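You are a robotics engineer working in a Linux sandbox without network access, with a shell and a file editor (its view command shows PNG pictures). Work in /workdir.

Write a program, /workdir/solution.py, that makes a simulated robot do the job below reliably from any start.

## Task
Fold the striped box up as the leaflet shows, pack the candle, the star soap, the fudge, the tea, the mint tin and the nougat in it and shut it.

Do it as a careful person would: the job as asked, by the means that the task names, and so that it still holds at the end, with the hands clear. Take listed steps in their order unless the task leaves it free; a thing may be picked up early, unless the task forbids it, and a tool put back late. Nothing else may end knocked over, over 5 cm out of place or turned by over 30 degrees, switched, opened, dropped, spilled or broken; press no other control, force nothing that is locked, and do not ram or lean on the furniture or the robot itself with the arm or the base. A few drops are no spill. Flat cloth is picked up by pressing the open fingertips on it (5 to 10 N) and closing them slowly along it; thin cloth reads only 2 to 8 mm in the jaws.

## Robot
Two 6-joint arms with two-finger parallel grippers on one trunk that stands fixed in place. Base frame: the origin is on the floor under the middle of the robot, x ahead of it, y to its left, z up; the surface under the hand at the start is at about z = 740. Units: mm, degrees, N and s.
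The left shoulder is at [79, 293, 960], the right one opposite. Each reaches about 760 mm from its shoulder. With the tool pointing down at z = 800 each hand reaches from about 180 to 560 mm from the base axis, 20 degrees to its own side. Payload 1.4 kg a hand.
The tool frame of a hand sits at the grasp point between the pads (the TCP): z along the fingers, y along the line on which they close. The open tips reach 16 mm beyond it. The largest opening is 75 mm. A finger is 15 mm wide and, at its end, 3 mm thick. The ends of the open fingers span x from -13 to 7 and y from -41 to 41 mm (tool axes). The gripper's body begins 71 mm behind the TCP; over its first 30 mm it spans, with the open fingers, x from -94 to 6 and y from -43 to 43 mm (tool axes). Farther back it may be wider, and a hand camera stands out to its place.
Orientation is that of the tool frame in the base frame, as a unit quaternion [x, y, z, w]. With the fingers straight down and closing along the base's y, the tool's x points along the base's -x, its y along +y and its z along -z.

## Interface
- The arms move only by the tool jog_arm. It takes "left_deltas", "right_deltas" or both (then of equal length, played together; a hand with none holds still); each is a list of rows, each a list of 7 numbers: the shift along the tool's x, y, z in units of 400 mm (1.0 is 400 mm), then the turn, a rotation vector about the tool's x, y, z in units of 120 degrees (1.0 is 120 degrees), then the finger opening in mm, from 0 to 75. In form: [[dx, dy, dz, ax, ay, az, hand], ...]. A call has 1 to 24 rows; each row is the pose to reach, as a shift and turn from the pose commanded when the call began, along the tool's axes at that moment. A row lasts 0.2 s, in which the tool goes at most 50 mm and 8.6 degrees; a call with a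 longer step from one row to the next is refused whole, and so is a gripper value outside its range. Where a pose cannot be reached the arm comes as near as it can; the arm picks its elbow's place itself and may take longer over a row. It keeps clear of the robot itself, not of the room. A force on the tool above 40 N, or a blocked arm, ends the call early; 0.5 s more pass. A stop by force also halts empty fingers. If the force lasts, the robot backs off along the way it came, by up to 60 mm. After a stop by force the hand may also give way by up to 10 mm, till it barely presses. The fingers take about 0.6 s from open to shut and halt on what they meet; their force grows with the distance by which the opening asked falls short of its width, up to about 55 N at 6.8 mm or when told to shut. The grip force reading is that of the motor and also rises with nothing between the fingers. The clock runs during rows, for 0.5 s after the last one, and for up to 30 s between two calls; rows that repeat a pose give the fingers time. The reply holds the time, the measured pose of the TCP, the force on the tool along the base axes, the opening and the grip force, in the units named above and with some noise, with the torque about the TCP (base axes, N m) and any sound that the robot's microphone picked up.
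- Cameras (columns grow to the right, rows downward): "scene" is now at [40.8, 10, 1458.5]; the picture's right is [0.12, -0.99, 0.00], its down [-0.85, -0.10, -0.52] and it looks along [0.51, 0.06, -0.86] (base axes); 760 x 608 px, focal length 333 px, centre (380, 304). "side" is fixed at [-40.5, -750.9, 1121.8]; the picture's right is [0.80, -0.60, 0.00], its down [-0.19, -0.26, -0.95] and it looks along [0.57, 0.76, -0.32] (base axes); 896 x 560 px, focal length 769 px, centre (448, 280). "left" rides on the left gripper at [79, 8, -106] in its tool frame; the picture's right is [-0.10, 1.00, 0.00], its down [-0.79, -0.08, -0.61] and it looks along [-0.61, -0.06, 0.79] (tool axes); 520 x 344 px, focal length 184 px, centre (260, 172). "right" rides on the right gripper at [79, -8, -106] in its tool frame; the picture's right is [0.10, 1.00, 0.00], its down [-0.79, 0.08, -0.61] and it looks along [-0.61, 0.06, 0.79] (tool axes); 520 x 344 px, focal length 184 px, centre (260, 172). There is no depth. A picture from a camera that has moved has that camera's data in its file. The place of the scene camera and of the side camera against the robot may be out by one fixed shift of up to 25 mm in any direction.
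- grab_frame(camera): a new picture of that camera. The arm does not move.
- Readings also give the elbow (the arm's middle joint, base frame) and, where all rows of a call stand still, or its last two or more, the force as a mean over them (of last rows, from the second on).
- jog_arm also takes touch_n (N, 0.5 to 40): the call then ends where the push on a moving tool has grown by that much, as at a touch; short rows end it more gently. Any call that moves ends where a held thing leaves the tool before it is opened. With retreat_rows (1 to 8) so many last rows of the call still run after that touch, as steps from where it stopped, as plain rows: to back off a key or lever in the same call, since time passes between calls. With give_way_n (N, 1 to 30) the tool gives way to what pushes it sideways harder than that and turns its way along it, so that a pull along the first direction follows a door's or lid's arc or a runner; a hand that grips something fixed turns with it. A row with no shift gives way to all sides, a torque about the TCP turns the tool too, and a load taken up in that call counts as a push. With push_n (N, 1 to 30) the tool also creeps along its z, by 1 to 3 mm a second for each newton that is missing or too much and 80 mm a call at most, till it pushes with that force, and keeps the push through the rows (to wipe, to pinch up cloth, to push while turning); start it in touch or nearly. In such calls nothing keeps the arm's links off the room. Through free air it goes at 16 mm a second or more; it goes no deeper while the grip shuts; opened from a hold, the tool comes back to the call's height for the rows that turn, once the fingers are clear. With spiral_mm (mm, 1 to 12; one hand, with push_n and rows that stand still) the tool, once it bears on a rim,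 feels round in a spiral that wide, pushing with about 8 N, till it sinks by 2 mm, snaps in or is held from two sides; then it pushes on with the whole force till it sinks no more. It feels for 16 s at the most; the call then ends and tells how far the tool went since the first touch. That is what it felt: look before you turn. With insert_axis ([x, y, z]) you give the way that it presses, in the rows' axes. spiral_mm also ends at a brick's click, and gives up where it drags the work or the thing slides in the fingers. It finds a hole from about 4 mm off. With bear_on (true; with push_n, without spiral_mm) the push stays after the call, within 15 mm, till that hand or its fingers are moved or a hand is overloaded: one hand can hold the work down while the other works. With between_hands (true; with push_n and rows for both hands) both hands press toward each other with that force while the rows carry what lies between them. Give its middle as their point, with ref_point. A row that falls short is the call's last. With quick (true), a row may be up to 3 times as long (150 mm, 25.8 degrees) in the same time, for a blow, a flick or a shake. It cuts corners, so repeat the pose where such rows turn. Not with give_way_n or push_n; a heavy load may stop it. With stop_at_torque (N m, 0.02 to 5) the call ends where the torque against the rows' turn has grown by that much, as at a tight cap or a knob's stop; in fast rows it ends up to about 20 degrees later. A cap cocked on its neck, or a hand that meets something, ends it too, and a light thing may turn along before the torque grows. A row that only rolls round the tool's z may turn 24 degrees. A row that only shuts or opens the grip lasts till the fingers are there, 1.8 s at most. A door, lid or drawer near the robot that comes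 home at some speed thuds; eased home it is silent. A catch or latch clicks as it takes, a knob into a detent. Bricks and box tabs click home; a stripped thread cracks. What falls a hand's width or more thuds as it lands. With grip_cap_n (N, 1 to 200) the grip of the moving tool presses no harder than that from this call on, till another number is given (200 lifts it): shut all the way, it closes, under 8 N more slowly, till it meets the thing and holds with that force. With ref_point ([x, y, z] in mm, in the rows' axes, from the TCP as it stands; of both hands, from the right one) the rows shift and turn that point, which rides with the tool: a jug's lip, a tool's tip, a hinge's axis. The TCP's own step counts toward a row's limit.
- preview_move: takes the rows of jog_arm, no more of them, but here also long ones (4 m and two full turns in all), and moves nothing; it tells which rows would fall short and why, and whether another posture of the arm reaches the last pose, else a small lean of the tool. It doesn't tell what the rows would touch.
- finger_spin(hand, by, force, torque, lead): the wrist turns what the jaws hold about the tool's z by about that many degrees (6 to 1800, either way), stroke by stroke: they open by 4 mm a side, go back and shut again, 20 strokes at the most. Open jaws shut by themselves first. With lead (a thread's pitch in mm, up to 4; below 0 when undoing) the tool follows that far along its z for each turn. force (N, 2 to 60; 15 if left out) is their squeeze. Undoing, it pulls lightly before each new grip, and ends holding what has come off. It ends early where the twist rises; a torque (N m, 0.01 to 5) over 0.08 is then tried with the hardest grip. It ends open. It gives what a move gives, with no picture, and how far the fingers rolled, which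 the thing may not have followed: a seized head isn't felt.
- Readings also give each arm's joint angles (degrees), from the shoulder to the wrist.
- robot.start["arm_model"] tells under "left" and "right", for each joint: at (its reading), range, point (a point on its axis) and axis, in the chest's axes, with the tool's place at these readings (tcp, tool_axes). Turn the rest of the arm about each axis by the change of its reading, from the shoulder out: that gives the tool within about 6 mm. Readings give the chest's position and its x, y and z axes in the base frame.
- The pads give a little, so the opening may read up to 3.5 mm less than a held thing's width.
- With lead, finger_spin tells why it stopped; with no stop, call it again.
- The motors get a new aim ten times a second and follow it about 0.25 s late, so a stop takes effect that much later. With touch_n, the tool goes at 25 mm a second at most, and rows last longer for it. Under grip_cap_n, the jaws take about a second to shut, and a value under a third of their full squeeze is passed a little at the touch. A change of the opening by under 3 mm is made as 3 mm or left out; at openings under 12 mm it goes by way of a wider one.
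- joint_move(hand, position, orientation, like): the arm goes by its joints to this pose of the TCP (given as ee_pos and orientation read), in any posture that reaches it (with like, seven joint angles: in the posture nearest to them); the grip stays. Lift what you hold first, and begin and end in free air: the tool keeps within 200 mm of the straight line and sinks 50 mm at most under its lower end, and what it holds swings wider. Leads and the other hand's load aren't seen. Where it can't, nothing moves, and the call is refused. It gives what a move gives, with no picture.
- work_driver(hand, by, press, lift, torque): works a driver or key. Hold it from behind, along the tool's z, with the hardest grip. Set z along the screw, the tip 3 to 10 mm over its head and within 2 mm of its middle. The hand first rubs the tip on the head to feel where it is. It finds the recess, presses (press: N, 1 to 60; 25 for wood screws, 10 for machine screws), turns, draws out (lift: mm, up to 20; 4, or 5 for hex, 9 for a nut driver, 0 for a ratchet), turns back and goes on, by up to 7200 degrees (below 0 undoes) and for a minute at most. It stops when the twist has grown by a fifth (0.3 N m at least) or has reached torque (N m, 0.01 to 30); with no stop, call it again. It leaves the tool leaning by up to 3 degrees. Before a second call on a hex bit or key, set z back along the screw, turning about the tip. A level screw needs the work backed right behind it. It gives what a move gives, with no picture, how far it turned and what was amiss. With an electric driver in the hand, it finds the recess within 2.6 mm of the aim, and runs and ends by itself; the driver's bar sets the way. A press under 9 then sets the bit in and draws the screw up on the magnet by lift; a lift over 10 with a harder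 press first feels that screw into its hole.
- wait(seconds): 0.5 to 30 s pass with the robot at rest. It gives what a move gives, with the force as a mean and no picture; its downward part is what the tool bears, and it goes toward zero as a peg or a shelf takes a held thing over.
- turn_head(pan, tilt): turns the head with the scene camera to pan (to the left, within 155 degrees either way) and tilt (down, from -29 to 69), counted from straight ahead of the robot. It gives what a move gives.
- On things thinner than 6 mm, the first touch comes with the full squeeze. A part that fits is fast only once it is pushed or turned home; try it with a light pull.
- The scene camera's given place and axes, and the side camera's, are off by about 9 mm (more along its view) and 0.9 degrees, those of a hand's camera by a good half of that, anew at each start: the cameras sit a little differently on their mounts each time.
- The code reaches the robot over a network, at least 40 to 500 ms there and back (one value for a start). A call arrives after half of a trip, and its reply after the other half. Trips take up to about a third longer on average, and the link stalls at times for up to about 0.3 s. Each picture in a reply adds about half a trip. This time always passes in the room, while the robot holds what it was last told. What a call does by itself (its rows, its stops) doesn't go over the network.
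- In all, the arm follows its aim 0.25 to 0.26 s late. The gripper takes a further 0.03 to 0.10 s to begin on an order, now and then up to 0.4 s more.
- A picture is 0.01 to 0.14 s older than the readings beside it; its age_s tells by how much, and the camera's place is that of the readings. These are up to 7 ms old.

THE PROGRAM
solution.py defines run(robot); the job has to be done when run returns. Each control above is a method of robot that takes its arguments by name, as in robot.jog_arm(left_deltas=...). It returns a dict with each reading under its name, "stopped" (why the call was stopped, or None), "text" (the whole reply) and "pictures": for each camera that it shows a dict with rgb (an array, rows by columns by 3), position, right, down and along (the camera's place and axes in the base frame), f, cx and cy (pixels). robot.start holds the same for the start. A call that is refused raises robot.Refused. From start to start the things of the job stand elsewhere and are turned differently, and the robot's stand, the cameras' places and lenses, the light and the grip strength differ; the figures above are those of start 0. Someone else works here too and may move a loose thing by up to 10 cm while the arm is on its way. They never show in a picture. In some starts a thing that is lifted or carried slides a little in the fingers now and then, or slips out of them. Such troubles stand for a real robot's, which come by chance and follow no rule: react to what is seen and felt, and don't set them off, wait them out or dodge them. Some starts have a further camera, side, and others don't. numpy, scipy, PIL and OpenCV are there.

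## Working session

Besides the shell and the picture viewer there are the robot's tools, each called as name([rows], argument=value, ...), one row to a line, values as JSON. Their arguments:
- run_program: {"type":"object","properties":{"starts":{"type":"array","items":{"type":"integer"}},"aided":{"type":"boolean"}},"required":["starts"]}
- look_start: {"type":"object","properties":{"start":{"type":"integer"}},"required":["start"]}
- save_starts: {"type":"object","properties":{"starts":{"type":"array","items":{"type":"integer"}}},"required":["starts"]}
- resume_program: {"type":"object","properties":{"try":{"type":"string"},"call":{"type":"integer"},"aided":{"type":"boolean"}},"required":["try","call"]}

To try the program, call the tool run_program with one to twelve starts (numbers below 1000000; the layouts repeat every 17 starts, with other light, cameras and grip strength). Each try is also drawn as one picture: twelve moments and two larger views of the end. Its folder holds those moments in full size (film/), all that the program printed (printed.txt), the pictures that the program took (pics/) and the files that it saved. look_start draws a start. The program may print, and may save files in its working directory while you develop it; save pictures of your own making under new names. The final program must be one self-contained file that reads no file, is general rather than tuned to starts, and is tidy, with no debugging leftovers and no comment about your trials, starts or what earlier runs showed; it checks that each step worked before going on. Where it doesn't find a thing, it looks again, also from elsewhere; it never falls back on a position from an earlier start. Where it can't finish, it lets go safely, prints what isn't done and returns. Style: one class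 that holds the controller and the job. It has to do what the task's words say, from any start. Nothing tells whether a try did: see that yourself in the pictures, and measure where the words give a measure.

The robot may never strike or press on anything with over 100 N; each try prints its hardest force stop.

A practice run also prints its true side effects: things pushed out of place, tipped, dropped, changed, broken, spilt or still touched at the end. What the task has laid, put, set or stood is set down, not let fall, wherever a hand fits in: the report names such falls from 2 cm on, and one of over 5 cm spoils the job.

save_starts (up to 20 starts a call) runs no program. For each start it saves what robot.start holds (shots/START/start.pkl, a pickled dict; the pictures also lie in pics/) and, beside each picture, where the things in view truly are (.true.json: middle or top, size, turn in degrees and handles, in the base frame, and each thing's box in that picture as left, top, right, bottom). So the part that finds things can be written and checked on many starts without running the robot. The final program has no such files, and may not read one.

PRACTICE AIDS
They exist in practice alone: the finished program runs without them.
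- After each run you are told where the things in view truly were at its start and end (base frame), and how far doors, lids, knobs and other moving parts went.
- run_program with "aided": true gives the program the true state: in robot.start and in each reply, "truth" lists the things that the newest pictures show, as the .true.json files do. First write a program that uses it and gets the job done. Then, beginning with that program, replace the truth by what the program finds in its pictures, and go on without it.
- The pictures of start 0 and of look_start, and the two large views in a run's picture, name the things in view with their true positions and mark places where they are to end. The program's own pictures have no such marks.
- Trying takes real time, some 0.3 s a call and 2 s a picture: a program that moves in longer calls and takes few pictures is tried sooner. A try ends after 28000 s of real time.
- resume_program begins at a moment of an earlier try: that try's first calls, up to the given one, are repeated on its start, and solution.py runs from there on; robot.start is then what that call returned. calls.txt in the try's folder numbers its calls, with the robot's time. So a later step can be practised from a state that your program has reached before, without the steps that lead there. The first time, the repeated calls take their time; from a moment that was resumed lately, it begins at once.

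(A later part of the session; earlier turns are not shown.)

```bash
cd /workdir; ls -R runs/003_start8 | head -50; cat runs/003_start8/calls.txt | cut -c1-300; cut -c1-700 runs/003_start8/printed.txt | head -90 | grep -v '^left_\|^chest\|^head'
```

```text
runs/003_start8:
calls.txt
film
film.png
pics
printed.txt
solution.py

runs/003_start8/film:
00_0s.png
01_0s.png
02_3s.png
03_3s.png
04_3s.png
05_3s.png
06_8s.png
07_8s.png
08_8s.png
09_8s.png
10_8s.png
11_8s.png

runs/003_start8/pics:
000_left.json
000_left.png
000_right.json
000_right.png
000_scene.json
000_scene.png
000_side.json
000_side.png
002_scene.json
002_scene.png
006_right.json
006_right.png
1 2.4 s jog_arm
2 2.7 s grab_frame
3 4.1 s wait
4 4.4 s preview_move
5 5.9 s joint_move
6 6.2 s grab_frame
7 7.8 s turn_head
/workdir/runs/003_start8 3.13.15 (main, Aug  5 2026, 12:25:43) [GCC 15.3.0] ['.link', 'solution.py', 'printed.txt', 'pics']
['Refused', 'start']
dict_keys(['stopped', 'text', 't', 'left_ee_pos', 'left_orientation', 'left_wrist_force', 'left_torque', 'left_width', 'left_grasp_force', 'left_joint angles', 'left_elbow', 'right_ee_pos', 'right_orientation', 'right_wrist_force', 'right_torque', 'right_width', 'right_grasp_force', 'right_joint angles', 'right_elbow', 'chest position', 'chest axes', 'head pan, tilt', 'truth', 'pictures', 'arm_model'])
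[{'name': 'striped box', 'centre': [539.0, -227.0, 741.0], 'size': [182.0, 139.0, 2.0], 'yaw': 149.0, 'tilt': 0, 'foot_top_z': [740.0, 742.0]}, {'name': 'candle', 'centre': [500.0, 64.0, 759.0], 'size': [37.0, 37.0, 20.0], 'yaw': -147.0, 'tilt': 0, 'foot_top_z': [749.0, 769.0]}, {'name': 'striped box inside', 'top': [539.0, -228.0, 742.0], 'size': [156.0, 106.0], 'yaw': 149.0}, {'name': 'star soap', 'centre': [439.0, 28.0, 758.0], 'size': [44.0, 42.0, 18.0], 'yaw': -160.0, 'tilt': 0, 'foot_top_z': [749.0, 767.0]}, {'name': 'fudge', 'centre': [462.0, 134.0, 758.0], 'size': [52.0, 26.0, 19.0], 'yaw': -64.0, 'tilt': 0, 'foot_top_z': [749.0, 768.0]}, {'name': 'tea', 'centre': [400.0, 100.0, 759.
1.4487650394439697 dict_keys(['stopped', 'text', 't', 'left_ee_pos', 'left_orientation', 'left_wrist_force', 'left_torque', 'left_width', 'left_grasp_force', 'left_joint angles', 'left_elbow', 'right_ee_pos', 'right_orientation', 'right_wrist_force', 'right_torque', 'right_width', 'right_grasp_force', 'right_joint angles', 'right_elbow', "left joints allow a turn about the tool's z of", "right joints allow a turn about the tool's z of", 'chest position', 'chest axes', 'head pan, tilt', 'truth', 'pictures']) dict_keys([])
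t: 2.4
right_ee_pos: [319.3, -222.2, 991.8]
right_orientation: [0.001, 1.0, -0.004, 0.003]
right_wrist_force: [-0.7, 0.6, -0.4]
right_torque: [-0.03, -0.02, -0.08]
right_width: 0.0
right_grasp_force: 45.2
right_joint angles: [14.6, 8.9, 0.0, 92.3, 78.7, 90.5, 14.7]
right_elbow: [118.9, -285.1, 1221.0]
left joints allow a turn about the tool's z of: [120.0, -120.0]
right joints allow a turn about the tool's z of: [110.0, -140.0]
16
1.4886395931243896 dict_keys(['stopped', 'text', 'taken', 'truth', 'pictures']) dict_keys(['scene'])
taken
[{'name': 'striped box', 'centre': [539.0, -227.0, 741.0], 'size': [182.0, 139.0, 2.0], 'yaw': 149.0, 'tilt': 0, 'foot_top_z': [740.0, 742.0]}, {'name': 'candle', 'centre': [500.0, 64.0, 759.0], 'size': [37.0, 37.0, 20.0], 'yaw': -147.0, 'tilt': 0, 'foot_top_z': [749.0, 769.0]}, {'name': 'striped box inside', 'top': [539.0, -228.0, 742.0], 'size': [156.0, 106.0], 'yaw': 149.0}, {'name': 'star soap', 'centre': [439.0, 28.0, 758.0], 'size': [44.0, 42.0, 18.0], 'yaw': -160.0, 'tilt': 0, 'foot_top_z': [749.0, 767.0]}, {'name': 'fudge', 'centre': [462.0, 134.0, 758.0], 'size': [52.0, 26.0, 19.0], 'yaw': -64.0, 'tilt': 0, 'foot_top_z': [749.0, 768.0]}, {'name': 'tea', 'centre': [400.0, 100.0, 759.
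1.1193253993988037 dict_keys(['stopped', 'text', 't', 'left_ee_pos', 'left_orientation', 'left_wrist_force', 'left_mean force', 'left_torque', 'left_width', 'left_grasp_force', 'left_joint angles', 'left_elbow', 'right_ee_pos', 'right_orientation', 'right_wrist_force', 'right_mean force', 'right_torque', 'right_width', 'right_grasp_force', 'right_joint angles', 'right_elbow', 'chest position', 'chest axes', 'head pan, tilt', 'truth', 'pictures']) dict_keys([])
t: 4.1
right_ee_pos: [319.4, -222.2, 991.9]
right_orientation: [0.001, 1.0, -0.004, 0.003]
right_wrist_force: [1.3, -0.7, -0.6]
right_mean force: [0.65, 0.05, -0.73]
right_torque: [-0.04, -0.04, 0.01]
right_width: 0.0
right_grasp_force: 44.8
right_joint angles: [14.6, 8.9, 0.0, 92.3, 78.7, 90.5, 14.7]
right_elbow: [118.9, -285.1, 1221.0]
16
{'stopped': None, 'text': 'right hand would fall short: row 1 (row 1: joint 4 at its end (1 is at the shoulder); short by 148.0 mm and 32.0 degrees; no clear posture reaches the last pose from here; it does with the tool turned by [11.0, -21.0, -18.0] degrees about the base axes)', 'right hand would fall short': 'row 1 (row 1: joint 4 at its end (1 is at the shoulder); short by 148.0 mm and 32.0 degrees; no clear posture reaches the last pose from here; it does with the tool turned by [11.0, -21.0, -18.0] degrees about the base axes)', 'truth': [{'name': 'striped box', 'centre': [539.0, -227.0, 741.0], 'size': [182.0, 139.0, 2.0], 'yaw': 149.0, 'tilt': 0, 'foot_top_z': [740.0, 742.0]}, {'nam
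1.1700332164764404 dict_keys(['stopped', 'text', 't', 'left_ee_pos', 'left_orientation', 'left_wrist_force', 'left_torque', 'left_width', 'left_grasp_force', 'left_joint angles', 'left_elbow', 'right_ee_pos', 'right_orientation', 'right_wrist_force', 'right_torque', 'right_width', 'right_grasp_force', 'right_joint angles', 'right_elbow', 'chest position', 'chest axes', 'head pan, tilt', 'truth', 'pictures']) dict_keys([])
t: 5.9
right_ee_pos: [477.7, -100.3, 961.1]
right_orientation: [-0.004, 0.992, 0.0, 0.126]
right_wrist_force: [-3.6, -2.4, -2.2]
right_torque: [-0.01, 0.0, 0.01]
right_width: 0.0
right_grasp_force: 44.5
right_joint angles: [25.5, 43.2, 0.0, 48.6, 75.2, 96.2, 24.3]
right_elbow: [241.1, -213.1, 1153.1]
2.9261014461517334 dict_keys(['stopped', 'text', 't', 'left_ee_pos', 'left_orientation', 'left_wrist_force', 'left_torque', 'left_width', 'left_grasp_force', 'left_joint angles', 'left_elbow', 'right_ee_pos', 'right_orientation', 'right_wrist_force', 'right_torque', 'right_width', 'right_grasp_force', 'right_joint angles', 'right_elbow', 'chest position', 'chest axes', 'head pan, tilt', 'truth', 'pictures']) dict_keys([])
t: 7.8
right_ee_pos: [478.1, -100.2, 959.9]
right_orientation: [-0.003, 0.992, -0.001, 0.128]
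right_wrist_force: [1.7, 1.3, 0.7]
```

View /workdir/runs/003_start8/film.png

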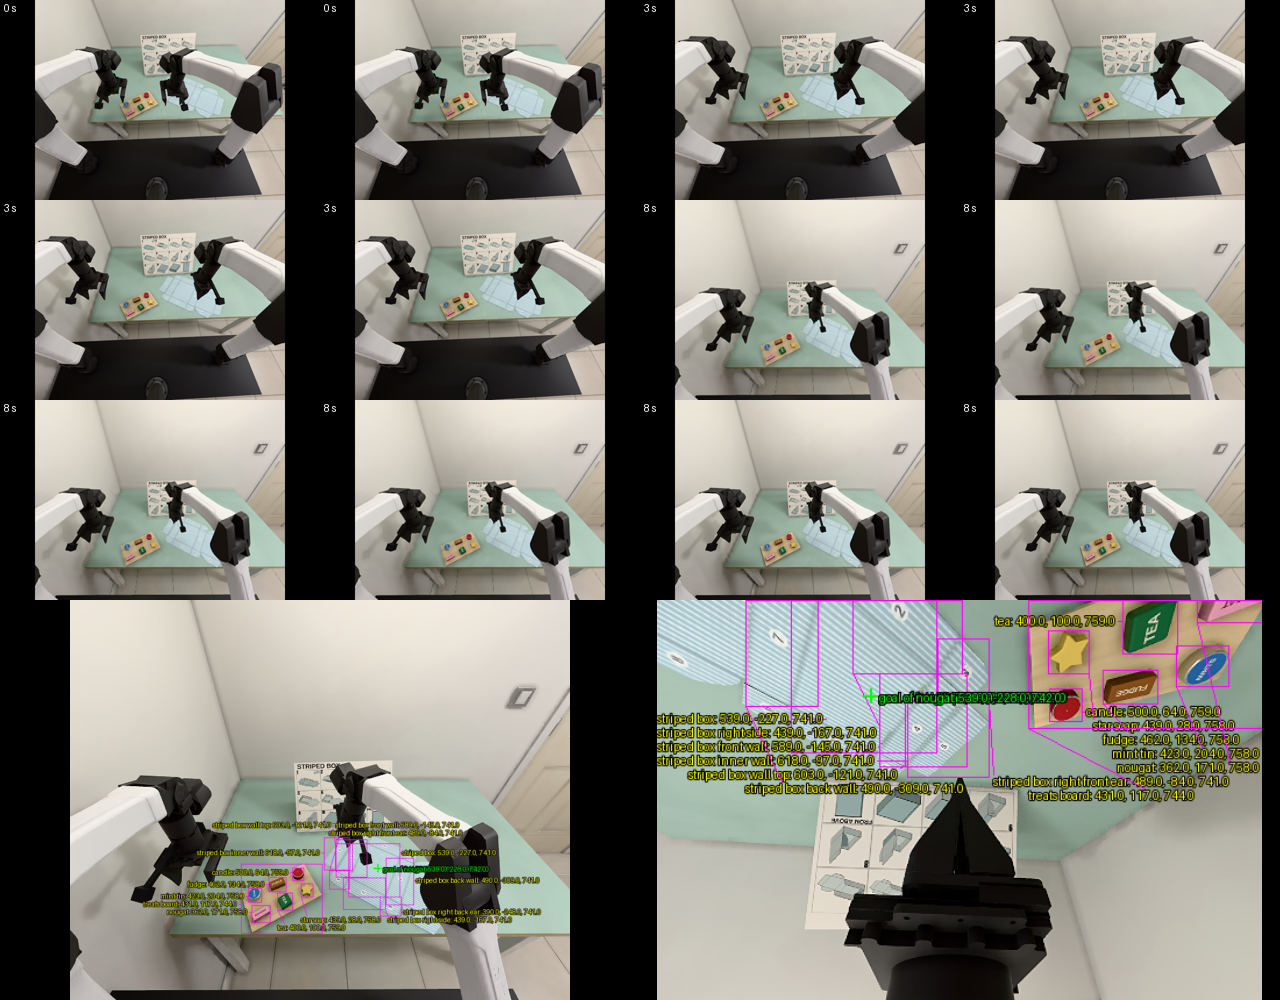

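```bash
mkdir -p /workdir/dev; cd /workdir; cat > dev/lib.py <<'E'
import numpy as np, pickle, time, cv2
from scipy.spatial.transform import Rotation as Ro, Slerp
np.set_printoptions(precision=1,suppress=True,linewidth=200)
H=('left','right')
def pose(p=(0,0,0),R=None):
    T=np.eye(4); T[:3,3]=p
    if R is not None: T[:3,:3]=R
    return T
def rot(axis,deg):
    if isinstance(axis,str): axis=np.eye(3)['xyz'.index(axis)]
    a=np.array(axis,float); return Ro.from_rotvec(a/np.linalg.norm(a)*np.radians(deg)).as_matrix()
def inv(T): return pose(-T[:3,:3].T@T[:3,3],T[:3,:3].T)
def ap(T,p): return np.asarray(p,float)@T[:3,:3].T+T[:3,3]
def about(p,axis,deg):
    R=rot(axis,deg); p=np.array(p,float); return pose(p-R@p,R)
def rv(R): return np.degrees(Ro.from_matrix(R).as_rotvec())
DOWN=np.diag([-1.,1,-1])
def campose(pic):
    R=np.array([pic['right'],pic['down'],pic['along']],float).T
    u,_,v=np.linalg.svd(R); return pose(pic['position'],u@v)
def meas(r,h): return pose(r[h+'_ee_pos'],Ro.from_quat(r[h+'_orientation']).as_matrix())
class Kin:
    def __init__(s,m,chest=(0,0,960)):
        ix=[0,1,3,4,5,6]
        s.at=np.array(m['at'])[ix]; s.rng=np.array(m['range'])[ix]; s.pt=np.array(m['point'])[ix]+chest; s.ax=np.array(m['axis'])[ix]
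        s.ax/=np.linalg.norm(s.ax,axis=1)[:,None]
        u,_,v=np.linalg.svd(np.array(m['tool_axes']).T); s.T0=pose(np.array(m['tcp'])+chest,u@v)
        s.K=np.array([[[0,-a[2],a[1]],[a[2],0,-a[0]],[-a[1],a[0],0]] for a in s.ax]); s.K2=s.K@s.K
    def fk(s,q,full=False):
        a=np.radians(q-s.at); Rs=np.eye(3)+np.sin(a)[:,None,None]*s.K+(1-np.cos(a))[:,None,None]*s.K2
        R=np.eye(3); t=np.zeros(3); P=np.empty((6,3)); A=np.empty((6,3))
        for i in range(6):
            P[i]=R@s.pt[i]+t; A[i]=R@s.ax[i]
            R=R@Rs[i]; t=P[i]-R@s.pt[i]
        T=pose(t,R)@s.T0
        return (T,P,A) if full else T
    def jac(s,q):
        T,P,A=s.fk(q,True); return T,np.vstack([np.cross(A,T[:3,3]-P).T,A.T])
    def ik(s,T,q=None,n=40):
        q=np.array(s.at if q is None else q,float)
        for _ in range(n):
            C,J=s.jac(q); e=np.r_[T[:3,3]-C[:3,3],200*Ro.from_matrix(T[:3,:3]@C[:3,:3].T).as_rotvec()]
            if np.linalg.norm(e)<0.1: break
            J[3:]*=200
            d=np.degrees(np.linalg.solve(J.T@J+25*np.eye(6),J.T@e)); q=q+d*min(1,25/abs(d).max())
        return q,np.linalg.norm(e)
    def margin(s,q): return np.minimum(q-s.rng[:,0],s.rng[:,1]-q).min()
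class Bot:
    def __init__(s,robot):
        s.robot=robot; s.r=robot.start; s.log=[]; s.n=0
        am=robot.start.get('arm_model') or pickle.load(open('/workdir/shots/0/start.pkl','rb'))['arm_model']
        s.kin={h:Kin(am[h]) for h in H}
        s.cmd={h:meas(s.r,h) for h in H}; s.grip={h:s.r[h+'_width'] for h in H}
        s.truth={}; s.upd(s.r); s.f=open('log.txt','a')
    def say(s,*a): print(*a,file=s.f,flush=True)
    def upd(s,r):
        for t in r.get('truth',[]): s.truth[t['name'].replace('striped box ','')]=t
    def call(s,name,**k):
        r=getattr(s.robot,name)(**k); s.n+=1; s.upd(r)
        if 't' in r: s.r=r
        s.log.append(dict(name=name,r=r,state={a:b for a,b in s.r.items() if a not in('pictures','truth','text')},cmd={h:s.cmd[h].copy() for h in H},grip=dict(s.grip)))
        return r
    def save(s): pickle.dump(s.log,open('log.pkl','wb'))
    def T(s,h): return meas(s.r,h)
    def q(s,h): return np.array(s.r[h+'_joint angles'])[[0,1,3,4,5,6]]
    def F(s,h): return np.array(s.r.get(h+'_mean force',s.r[h+'_wrist_force']))
    def look(s,c): return s.call('grab_frame',camera=c)['pictures'][c]
    def box(s):
        b=s.truth['striped box']; return pose([b['centre'][0],b['centre'][1],740],rot('z',b['yaw']))
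    def angles(s): return {k:t['now'] for k,t in s.truth.items() if 'now' in t and abs(t['now'])>0.5}
    def go(s,left=None,right=None,lg=None,rg=None,step=30,turn=7,hold=0,**k):
        W={h:([w] if isinstance(w,np.ndarray) else list(w)) for h,w in zip(H,(left,right)) if w is not None}
        for h,g in zip(H,(lg,rg)):
            if g is not None: s.grip[h]=g; W.setdefault(h,[s.cmd[h]])
        n=max(map(len,W.values())); rows={h:[] for h in W}; cur={h:s.cmd[h] for h in W}
        for i in range(n):
            tg={h:W[h][min(i,len(W[h])-1)] for h in W}
            D={h:inv(cur[h])@tg[h] for h in W}
            m=int(np.ceil(max(max(np.linalg.norm(d[:3,3])/step,np.linalg.norm(rv(d[:3,:3]))/turn,0.01) for d in D.values())))
            for h in W:
                w=Ro.from_matrix(D[h][:3,:3]).as_rotvec()
                rows[h]+=[cur[h]@pose(D[h][:3,3]*j/m,Ro.from_rotvec(w*j/m).as_matrix()) for j in range(1,m+1)]
            cur=tg
        for h in W: rows[h]+=[rows[h][-1]]*hold
        N=len(next(iter(rows.values())))
        for a in range(0,N,18):
            args={}
            for h in W:
                I=inv(s.cmd[h]); ds=[I@t for t in rows[h][a:a+18]]
                args[h+'_deltas']=[[*map(float,d[:3,3]/400),*map(float,rv(d[:3,:3])/120),float(s.grip[h])] for d in ds]
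                s.cmd[h]=rows[h][a:a+18][-1]
            r=s.call('jog_arm',**args,**k)
            extra=[l for l in r['text'].split('\n') if not l.startswith(('left_','right_','chest','head','t:')) and 'joints allow' not in l]
            if extra: s.say('   #',s.n,extra)
            if r['stopped']:
                for h in W: s.cmd[h]=s.T(h)
                break
        return r
    def st(s,tag=''):
        o=[f'{s.n} {tag}']
        for h in H:
            T=s.T(h); o.append(f"{h[0]} p{T[:3,3]} e{T[:3,3]-s.cmd[h][:3,3]} a{rv(T[:3,:3]@s.cmd[h][:3,:3].T)} F{s.F(h)} w{s.r[h+'_width']}")
        s.say(' | '.join(o))
def lookat(eye,at,up=(0,0,1)):
    z=np.array(at,float)-eye; z/=np.linalg.norm(z); x=np.cross(z,up); x/=np.linalg.norm(x); return pose(eye,np.c_[x,np.cross(z,x),z])
E
cat > solution.py <<'E'
import sys; sys.path.insert(0,'/workdir/dev')
from lib import *
def run(robot):
    b=Bot(robot); B=b.box()
    C={h:inv(b.T(h))@campose(robot.start['pictures'][h]) for h in H}
    b.say(C)
    b.go(left=pose([300,330,980],DOWN),right=pose([300,-480,980],DOWN)); b.look('scene'); b.look('side')
    for u,v,z in [(0,200,900),(70,260,840),(-70,260,840),(-80,140,840),(80,140,840),(0,0,900),(80,0,840),(-80,0,840),(-80,-110,840),(0,-150,830),(80,-110,840)]:
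        p=ap(B,[u,v,0]); T=pose([p[0]+110,p[1],z-20],rot('y',-25)@DOWN)
        b.go(right=T,hold=2); b.look('right'); b.st(); b.say(b.q('right'))
    b.go(right=pose([380,-100,900],DOWN))
    b.go(right=pose([480,-100,930],rot('y',-90)@DOWN)); b.look('right'); b.st()
    b.go(right=pose([430,-100,930],rot('y',-110)@DOWN)); b.look('right'); b.st()
    b.go(right=pose([420,-100,850],DOWN),left=pose([420,100,850],DOWN))
    for yaw in (0,45,90):
      for g in (75,0):
        b.go(right=pose([420,-100,850],rot('z',yaw)@DOWN),left=pose([420,0,830],rot('z',-90)@rot('y',-50)@DOWN) if 0 else pose([420,60,850],rot('z',-90)@rot('y',-65)@DOWN)@pose([0,0,0]),rg=g,hold=3); b.look('left'); b.look('side'); b.look('right'); b.st()
    b.save()
E
```

```text
(no output)
```

run_program(starts=[12], aided=true)

```text
start 12: the program ran to its end; ended at 66 s after 56 calls; force stops 0; side effects: none; picture: runs/004_start12/film.png
truly, at the start (base frame, mm): striped box middle [349.0, -190.0, 741.0], turned 172.0 degrees; candle middle [415.0, 219.0, 759.0], turned 26.0 degrees; striped box inside top [349.0, -192.0, 742.0], turned 172.0 degrees; star soap middle [479.0, 247.0, 758.0], turned 13.0 degrees; fudge middle [444.0, 144.0, 758.0], turned 109.0 degrees; tea middle [509.0, 170.0, 759.0], turned 28.0 degrees; mint tin middle [474.0, 70.0, 758.0], turned 10.0 degrees; nougat middle [539.0, 96.0, 758.0], turned 116.0 degrees; striped box front wall middle [363.0, -96.0, 741.0], turned to -0.0 degrees (shut 90.0, open 0.0); striped box wall top middle [367.0, -68.0, 741.0], turned to -0.0 degrees (shut 90.0, open 0.0); striped box inner wall middle [371.0, -40.0, 741.0], turned to -0.0 degrees (shut 90.0, open 0.0); striped box right front ear middle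 [248.0, -78.0, 741.0], turned to -0.0 degrees (shut 90.0, open 0.0); striped box right side middle [233.0, -173.0, 741.0], turned to -0.0 degrees (shut 90.0, open 0.0); treats board middle [477.0, 157.0, 744.0], turned 22.0 degrees; striped box left front ear middle [479.0, -112.0, 741.0], turned to -0.0 degrees (shut 90.0, open 0.0); striped box left side middle [465.0, -207.0, 741.0], turned to -0.0 degrees (shut 90.0, open 0.0)
truly, at the end (base frame, mm): striped box middle [349.0, -190.0, 741.0], turned 172.0 degrees; candle middle [415.0, 219.0, 759.0], turned 26.0 degrees; striped box inside top [349.0, -192.0, 742.0], turned 172.0 degrees; star soap middle [479.0, 247.0, 758.0], turned 13.0 degrees; fudge middle [444.0, 144.0, 758.0], turned 109.0 degrees; tea middle [509.0, 170.0, 759.0], turned 28.0 degrees; mint tin middle [474.0, 70.0, 758.0], turned 10.0 degrees; nougat middle [539.0, 96.0, 758.0], turned 116.0 degrees; striped box left front ear middle [479.0, -112.0, 741.0], turned to -0.0 degrees (shut 90.0, open 0.0); striped box front wall middle [363.0, -96.0, 741.0], turned to -0.0 degrees (shut 90.0, open 0.0); striped box wall top middle [367.0, -68.0, 741.0], turned to -0.0 degrees (shut 90.0, open 0.0); treats board middle [477.0, 157.0, 744.0], turned 22.0 degrees; striped box inner wall middle [371.0, -40.0, 741.0], turned to -0.0 degrees (shut 90.0, open 0.0); striped box left side middle [465.0, -207.0, 741.0], turned to -0.0 degrees (shut 90.0, open 0.0); striped box left back ear middle [451.0, -301.0, 741.0], turned to 0.0 degrees (shut 90.0, open 0.0); striped box right front ear middle [248.0, -78.0, 741.0], turned to -0.0 degrees (shut 90.0, open 0.0)
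truly, parts that move: striped box front wall turns from 90 (shut) to 0 (open) degrees: -0 at the start, -0 to -0 on the way, -0 at the end; striped box wall top turns from 90 (shut) to 0 (open) degrees: -0 at the start, -0 to -0 on the way, -0 at the end; striped box inner wall turns from 90 (shut) to 0 (open) degrees: -0 at the start, -0 to -0 on the way, -0 at the end; striped box right front ear turns from 90 (shut) to 0 (open) degrees: -0 at the start, -0 to -0 on the way, -0 at the end; striped box right side turns from 90 (shut) to 0 (open) degrees: -0 at the start, -0 to -0 on the way, -0 at the end; striped box left front ear turns from 90 (shut) to 0 (open) degrees: -0 at the start, -0 to -0 on the way, -0 at the end; striped box left side turns from 90 (shut) to 0 (open) degrees: -0 at the start, -0 to -0 on the way, -0 at the end; striped box lid flap turns from 90 (shut) to 0 (open) degrees: 0 at the start, 0 to 0 on the way, 0 at the end
```

```bash
cd /workdir; cat > dev/mont.py <<'E'
import sys,glob,cv2,numpy as np
def mont(files,cols,scale,out='/workdir/v/m.png',crop=None):
    ims=[]
    for f in files:
        im=cv2.imread(f) if isinstance(f,str) else f
        if crop: im=im[crop[1]:crop[3],crop[0]:crop[2]]
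        im=cv2.resize(im,None,fx=scale,fy=scale,interpolation=cv2.INTER_AREA if scale<1 else cv2.INTER_CUBIC)
        if isinstance(f,str): cv2.putText(im,f.split('/')[-1][:-4],(3,14),0,0.5,(0,0,255),1)
        ims.append(im)
    h=max(i.shape[0] for i in ims); w=max(i.shape[1] for i in ims)
    ims=[cv2.copyMakeBorder(i,0,h-i.shape[0],0,w-i.shape[1],0) for i in ims]
    while len(ims)%cols: ims.append(ims[0]*0)
    cv2.imwrite(out,np.vstack([np.hstack(ims[i:i+cols]) for i in range(0,len(ims),cols)]))
if __name__=='__main__':
    run=glob.glob(f'/workdir/runs/{sys.argv[1]}_*')[0]; fs=sorted(glob.glob(f'{run}/pics/*{sys.argv[2]}.png'))
    a=sys.argv[5:]; sl=slice(*[int(x) if x else None for x in a[0].split(':')]) if a else slice(None)
    crop=[int(x) for x in a[1].split(',')] if len(a)>1 else None
    print(len(fs)); mont(fs[sl],int(sys.argv[3]),float(sys.argv[4]),crop=crop)
E
cat runs/004_start12/log.txt; python3 dev/mont.py 004 right 3 1 1:14
```

```text
{'left': array([[  -0.1,   -0.8,   -0.6,   80.2],
       [   1. ,   -0.1,   -0.1,    8.1],
       [   0. ,   -0.6,    0.8, -106.2],
       [   0. ,    0. ,    0. ,    1. ]]), 'right': array([[   0.1,   -0.8,   -0.6,   79.2],
       [   1. ,    0.1,    0.1,   -7.7],
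       [   0. ,   -0.6,    0.8, -106.3],
       [   0. ,    0. ,    0. ,    1. ]])}
5  | l p[300.8 331.2 979.7] e[ 0.8  1.2 -0.3] a[-0.  -0.2  0.2] F[ 1.1 -0.3 -0.1] w74.9 | r p[ 430.1 -389.1  877.7] e[-1.1 -1.  -2.3] a[-0.1  0.2  0.1] F[ 1.3 -0.5  0.4] w74.9
[-14.6  15.4 111.7  28.8  84.  -13.5]
7  | l p[300.7 331.2 979.7] e[ 0.7  1.2 -0.3] a[-0.  -0.2  0.2] F[ 0.6 -0.3 -0.1] w74.9 | r p[ 351.9 -439.1  819.2] e[-1.6 -1.4 -0.8] a[-0.1  0.  -0.4] F[ 0.4 -0.4  0.5] w74.9
[-27.9  11.8 131.8  13.9  78.9 -25.4]
9  | l p[300.7 331.3 979.8] e[ 0.7  1.3 -0.2] a[-0.  -0.2  0.2] F[ 1.  -0.1  0. ] w74.9 | r p[ 492.3 -458.5  820.8] e[ 0.2 -1.3  0.8] a[-0.  -0.5  0.2] F[-2.2  0.9  0.2] w74.9
[-21.6  36.3  94.7  25.   80.9 -19.9]
11  | l p[300.7 331.3 979.8] e[ 0.7  1.3 -0.2] a[-0.  -0.2  0.2] F[ 1.2 -0.1 -0.4] w74.9 | r p[ 517.5 -338.2  820.1] e[-1.2  1.6  0.1] a[-0.  -0.2  0.2] F[-2.3  0.6  0.3] w74.9
[-5.2 35.7 96.  23.2 87.7 -4.9]
13  | l p[300.7 331.3 979.8] e[ 0.7  1.3 -0.2] a[-0.  -0.2  0.2] F[ 0.8 -0.5 -0.4] w74.9 | r p[ 358.7 -318.1  819. ] e[-1.6 -0.6 -1. ] a[0.1 0.3 0.2] F[ 2.1 -0.3 -0.8] w74.9
[ -3.9   6.4 138.7  10.2  88.2  -3.7]
15  | l p[300.7 331.3 979.9] e[ 0.7  1.3 -0.1] a[-0.  -0.2  0.2] F[ 0.9 -0.1 -0. ] w74.9 | r p[ 458.6 -187.7  881.7] e[-0.4  2.3  1.7] a[ 0.1 -0.3  0.2] F[-2.7 -0.9 -0.2] w74.9
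[ 16.9  21.5 102.5  31.6  96.9  15.2]
17  | l p[300.7 331.3 979.9] e[ 0.7  1.3 -0.1] a[-0.  -0.2  0.2] F[ 0.7  0.1 -0.2] w74.9 | r p[ 378.4 -179.8  820. ] e[-1.4 -0.9  0. ] a[-0.   0.3  0.2] F[ 2.6  1.2 -1.3] w74.9
[ 22.6  14.7 127.7  14.6  99.3  20.5]
19  | l p[300.7 331.3 979.9] e[ 0.7  1.3 -0.1] a[-0.  -0.3  0.2] F[ 0.8 -0.1 -0.1] w74.9 | r p[ 538.6 -202.9  823. ] e[ 0.4 -1.8  3. ] a[-0.1 -0.5 -0.4] F[-3.5 -0.8  0.5] w74.9
[12.4 41.3 85.6 28.2 95.6 11.4]
21  | l p[300.6 331.3 980. ] e[0.6 1.3 0. ] a[-0.  -0.3  0.2] F[ 0.6  0.2 -0.4] w74.9 | r p[552.7 -93.8 820.8] e[-0.8 -1.6  0.8] a[ 0.2 -0.3  0.3] F[-5.2 -2.  -0. ] w74.9
[24.  53.1 64.6 38.9 99.8 21.7]
23  | l p[300.6 331.3 980. ] e[0.6 1.3 0. ] a[-0.  -0.3  0.2] F[ 0.3 -0.4 -0.1] w74.9 | r p[477.8 -45.1 807. ] e[-2.1 -3.6 -3. ] a[-0.3  0.5  0.3] F[ 3.4  2.6 -0.8] w74.9
[ 33.3  45.1  82.1  32.  103.3  30.5]
25  | l p[300.6 331.3 980. ] e[0.6 1.3 0. ] a[-0.  -0.3  0.2] F[ 0.8 -0.3  0.1] w74.9 | r p[393.2 -73.4 818.2] e[-1.9 -3.5 -1.8] a[-0.2  0.3  0.2] F[ 2.5  1.4 -1.2] w74.9
[ 36.8  27.4 109.2  23.1 104.5  33.9]
28  | l p[300.6 331.3 980. ] e[0.6 1.3 0. ] a[-0.  -0.3  0.2] F[ 0.1 -0.5  0.3] w74.9 | r p[ 480.7 -101.3  932.2] e[ 0.7 -1.3  2.2] a[ 0.1 -0.  -0.1] F[1.3 1.2 0.2] w74.9
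   # 29 ['right hand out of reach, approached as far as the arm can: row 1 (row 1: joint 4 at its end (1 is at the shoulder); short by 7.0 mm and 3.0 degrees)']
30  | l p[300.6 331.2 980. ] e[0.6 1.2 0. ] a[-0.  -0.3  0.2] F[ 0.3 -0.2 -0.6] w74.9 | r p[ 470.8 -100.4  931.1] e[40.8 -0.4  1.1] a[ 0.1 16.2  0.1] F[-0.3  0.4  1.3] w74.9
   # 31 ['right hand out of reach, approached as far as the arm can: row 16 (row 16: joint 4 at its end (1 is at the shoulder); short by 3.0 mm and 5.0 degrees)']
36  | l p[421.9  60.5 850. ] e[1.9 0.5 0. ] a[0.2 0.  0.4] F[-1.8  0.1  0.6] w74.9 | r p[447.3 -97.9 857.3] e[27.3  2.1  7.3] a[ 0.7  8.3 -0.3] F[-2.6 -1.1 -0.2] w74.9
40  | l p[421.9  60.5 850. ] e[1.9 0.5 0. ] a[0.2 0.  0.4] F[-1.9  0.1  0.6] w74.9 | r p[450.2 -96.6 855.4] e[30.2  3.4  5.4] a[ 1.1  8.  -0.1] F[-1.8 -0.4 -0.9] w0.0
44  | l p[422.   60.5 850. ] e[2.  0.5 0. ] a[0.2 0.  0.4] F[-1.3 -0.1  0.8] w74.9 | r p[448.  -95.9 854.1] e[28.   4.1  4.1] a[ 1.3  8.2 -0.3] F[ 1.6  0.5 -0.7] w74.9
48  | l p[422.   60.4 850. ] e[2.  0.4 0. ] a[0.2 0.  0.4] F[-1.2  0.   0.7] w74.9 | r p[446.6 -96.6 853.6] e[26.6  3.4  3.6] a[ 1.2  8.4 -0.1] F[-0.8 -0.6 -1.4] w0.0
52  | l p[422.   60.4 850. ] e[2.  0.4 0. ] a[0.2 0.  0.4] F[-1.1  0.1  0.6] w74.9 | r p[ 437.2 -101.9  858.4] e[17.2 -1.9  8.4] a[-0.2 10.9 -0.7] F[4.8 2.5 0.1] w74.9
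56  | l p[422.   60.4 850. ] e[2.  0.4 0. ] a[0.2 0.  0.4] F[-0.7 -0.1  0.6] w74.9 | r p[ 439.2 -100.3  860.8] e[19.2 -0.3 10.8] a[ 0.1 10.5 -0.3] F[-2.1 -1.4 -0.1] w0.0
20
```

View /workdir/v/m.png

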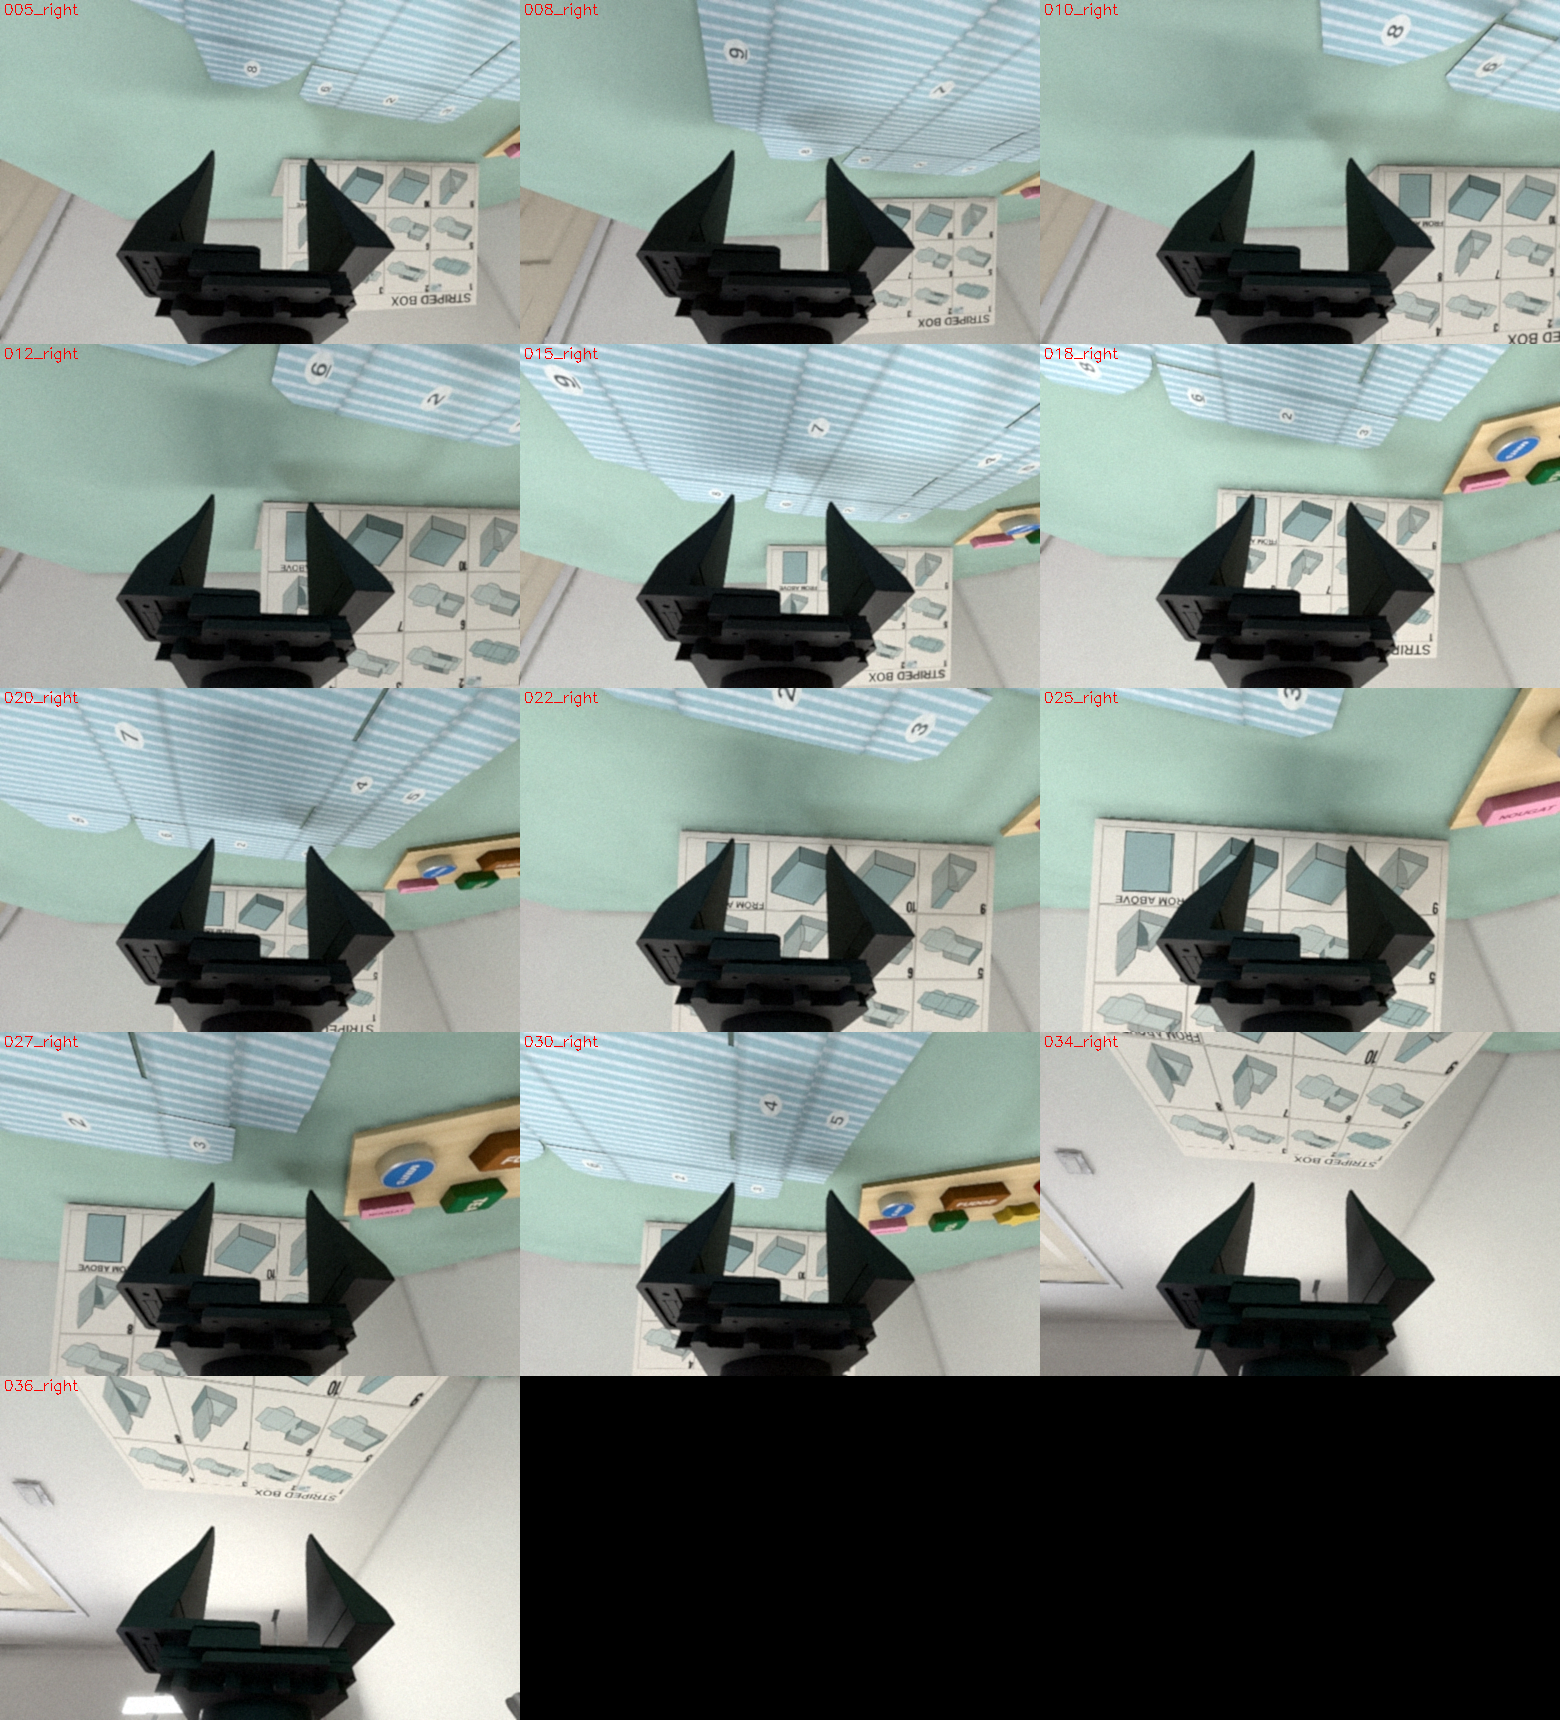

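```bash
cd /workdir; python3 dev/mont.py 004 left 3 1 1:; cp v/m.png v/a.png; python3 dev/mont.py 004 side 3 1.6 2: 250,130,600,380
```

```text
7
8
```

View /workdir/v/a.png

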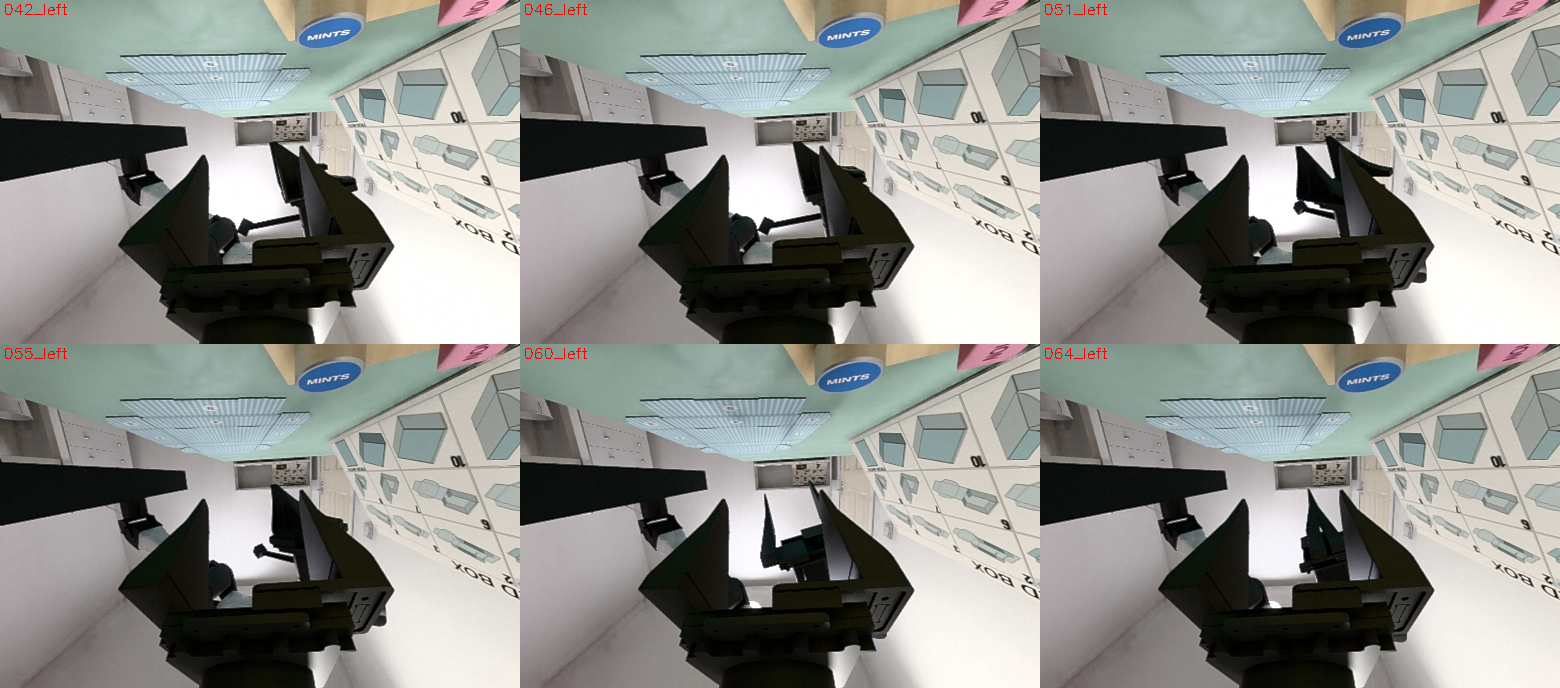

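View /workdir/v/m.png

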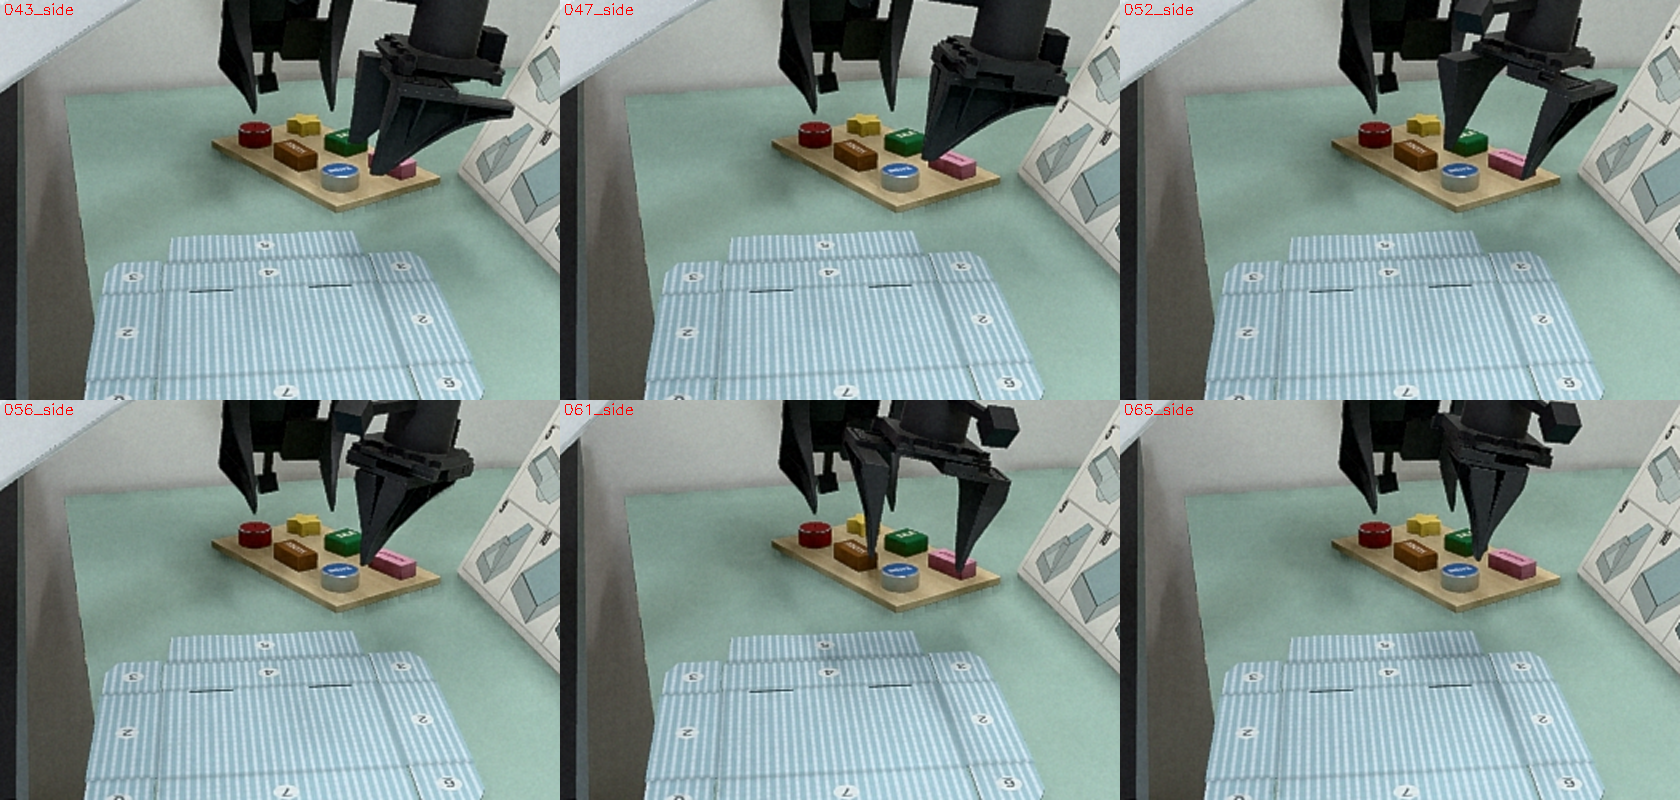

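```bash
cd /workdir; cat > solution.py <<'E'
import sys; sys.path.insert(0,'/workdir/dev')
from lib import *
def run(robot):
    b=Bot(robot); B=b.box()
    C={h:inv(b.T(h))@campose(robot.start['pictures'][h]) for h in H}
    S=campose(robot.start['pictures']['side']); b.say(S)
    b.go(left=pose([300,330,980],DOWN),rg=0)
    for u,v,z in [(0,200,930),(60,240,900),(-50,240,900),(-50,110,900),(60,110,900),(0,0,930),(60,0,900),(-50,0,900),(-50,-110,900),(0,-130,900),(60,-110,900)]:
        p=ap(B,[u,v,0]); R=rot('y',20)@DOWN; T=pose(np.array([p[0]-10,p[1],z])-R@C['right'][:3,3],R)
        q,e=b.kin['right'].ik(T,b.q('right')); b.say(q,e,b.kin['right'].margin(q),T[:3,3])
        if b.kin['right'].margin(q)<2: continue
        b.go(right=T,hold=2); b.look('right')
    b.go(right=pose([300,-300,930],DOWN))
    p=S[:3,3]+S[:3,2]*380; p[2]=min(p[2]-30,960); b.say(p)
    d=np.degrees(np.arctan2(S[1,2],S[0,2])); b.say(d)
    for yaw in (d-90-45,d-90,d-45,d):
        T=pose(p,rot('z',yaw)@DOWN);q,e=b.kin['right'].ik(T,b.q('right')); b.say(q,e,b.kin['right'].margin(q),T[:3,3])
        if b.kin['right'].margin(q)<2: continue
        for g in (75,0):
            b.go(right=T,rg=g,hold=3); b.look('side'); b.st()
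    b.save()
E
```

```text
(no output)
```

run_program(starts=[8])

```text
start 8: the program crashed; ended at 0 s after 0 calls; force stops 0; side effects: none; picture: runs/005_start8/film.png
truly, at the start (base frame, mm): striped box middle [539.0, -227.0, 741.0], turned 149.0 degrees; candle middle [500.0, 64.0, 759.0], turned -147.0 degrees; striped box inside top [539.0, -228.0, 742.0], turned 149.0 degrees; star soap middle [439.0, 28.0, 758.0], turned -160.0 degrees; fudge middle [462.0, 134.0, 758.0], turned -64.0 degrees; tea middle [400.0, 100.0, 759.0], turned -145.0 degrees; mint tin middle [423.0, 204.0, 758.0], turned -163.0 degrees; nougat middle [362.0, 171.0, 758.0], turned -57.0 degrees; treats board middle [431.0, 117.0, 744.0], turned -151.0 degrees; striped box right side middle [439.0, -167.0, 741.0], turned to -0.0 degrees (shut 90.0, open 0.0); striped box right back ear middle [390.0, -248.0, 741.0], turned to 0.0 degrees (shut 90.0, open 0.0); striped box right front ear middle [489.0, -84.0, 741.0], turned to -0.0 degrees (shut 90.0, open 0.0); striped box right lid wing middle [349.0, -336.0, 741.0], turned to 0.0 degrees (shut 90.0, open 0.0); striped box back wall middle [490.0, -309.0, 741.0], turned to -0.0 degrees (shut 90.0, open 0.0); striped box front wall middle [589.0, -145.0, 741.0], turned to -0.0 degrees (shut 90.0, open 0.0); striped box wall top middle [603.0, -121.0, 741.0], turned to -0.0 degrees (shut 90.0, open 0.0)
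truly, at the end (base frame, mm): striped box middle [539.0, -227.0, 741.0], turned 149.0 degrees; candle middle [500.0, 64.0, 759.0], turned -147.0 degrees; striped box inside top [539.0, -228.0, 742.0], turned 149.0 degrees; star soap middle [439.0, 28.0, 758.0], turned -160.0 degrees; fudge middle [462.0, 134.0, 758.0], turned -64.0 degrees; tea middle [400.0, 100.0, 759.0], turned -145.0 degrees; mint tin middle [423.0, 204.0, 758.0], turned -163.0 degrees; nougat middle [362.0, 171.0, 758.0], turned -57.0 degrees; treats board middle [431.0, 117.0, 744.0], turned -151.0 degrees; striped box right side middle [439.0, -167.0, 741.0], turned to -0.0 degrees (shut 90.0, open 0.0); striped box right back ear middle [390.0, -248.0, 741.0], turned to 0.0 degrees (shut 90.0, open 0.0); striped box right front ear middle [489.0, -84.0, 741.0], turned to -0.0 degrees (shut 90.0, open 0.0); striped box right lid wing middle [349.0, -336.0, 741.0], turned to 0.0 degrees (shut 90.0, open 0.0); striped box back wall middle [490.0, -309.0, 741.0], turned to -0.0 degrees (shut 90.0, open 0.0); striped box front wall middle [589.0, -145.0, 741.0], turned to -0.0 degrees (shut 90.0, open 0.0); striped box wall top middle [603.0, -121.0, 741.0], turned to -0.0 degrees (shut 90.0, open 0.0)
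truly, parts that move: striped box right side turns from 90 (shut) to 0 (open) degrees: -0 at the start, -0 to -0 on the way, -0 at the end; striped box right back ear turns from 90 (shut) to 0 (open) degrees: 0 at the start, 0 to 0 on the way, 0 at the end; striped box right front ear turns from 90 (shut) to 0 (open) degrees: -0 at the start, -0 to -0 on the way, -0 at the end; striped box right lid wing turns from 90 (shut) to 0 (open) degrees: 0 at the start, 0 to 0 on the way, 0 at the end; striped box back wall turns from 90 (shut) to 0 (open) degrees: -0 at the start, -0 to -0 on the way, -0 at the end; striped box front wall turns from 90 (shut) to 0 (open) degrees: -0 at the start, -0 to -0 on the way, -0 at the end; striped box wall top turns from 90 (shut) to 0 (open) degrees: -0 at the start, -0 to -0 on the way, -0 at the end
Traceback (most recent call last):
  File "solution.py", line 4, in run
    b=Bot(robot); B=b.box()
                    ~~~~~^^
  File "/workdir/dev/lib.py", line 69, in box
    b=s.truth['striped box']; return pose([b['centre'][0],b['centre'][1],740],rot('z',b['yaw']))
      ~~~~~~~^^^^^^^^^^^^^^^
KeyError: 'striped box'
```

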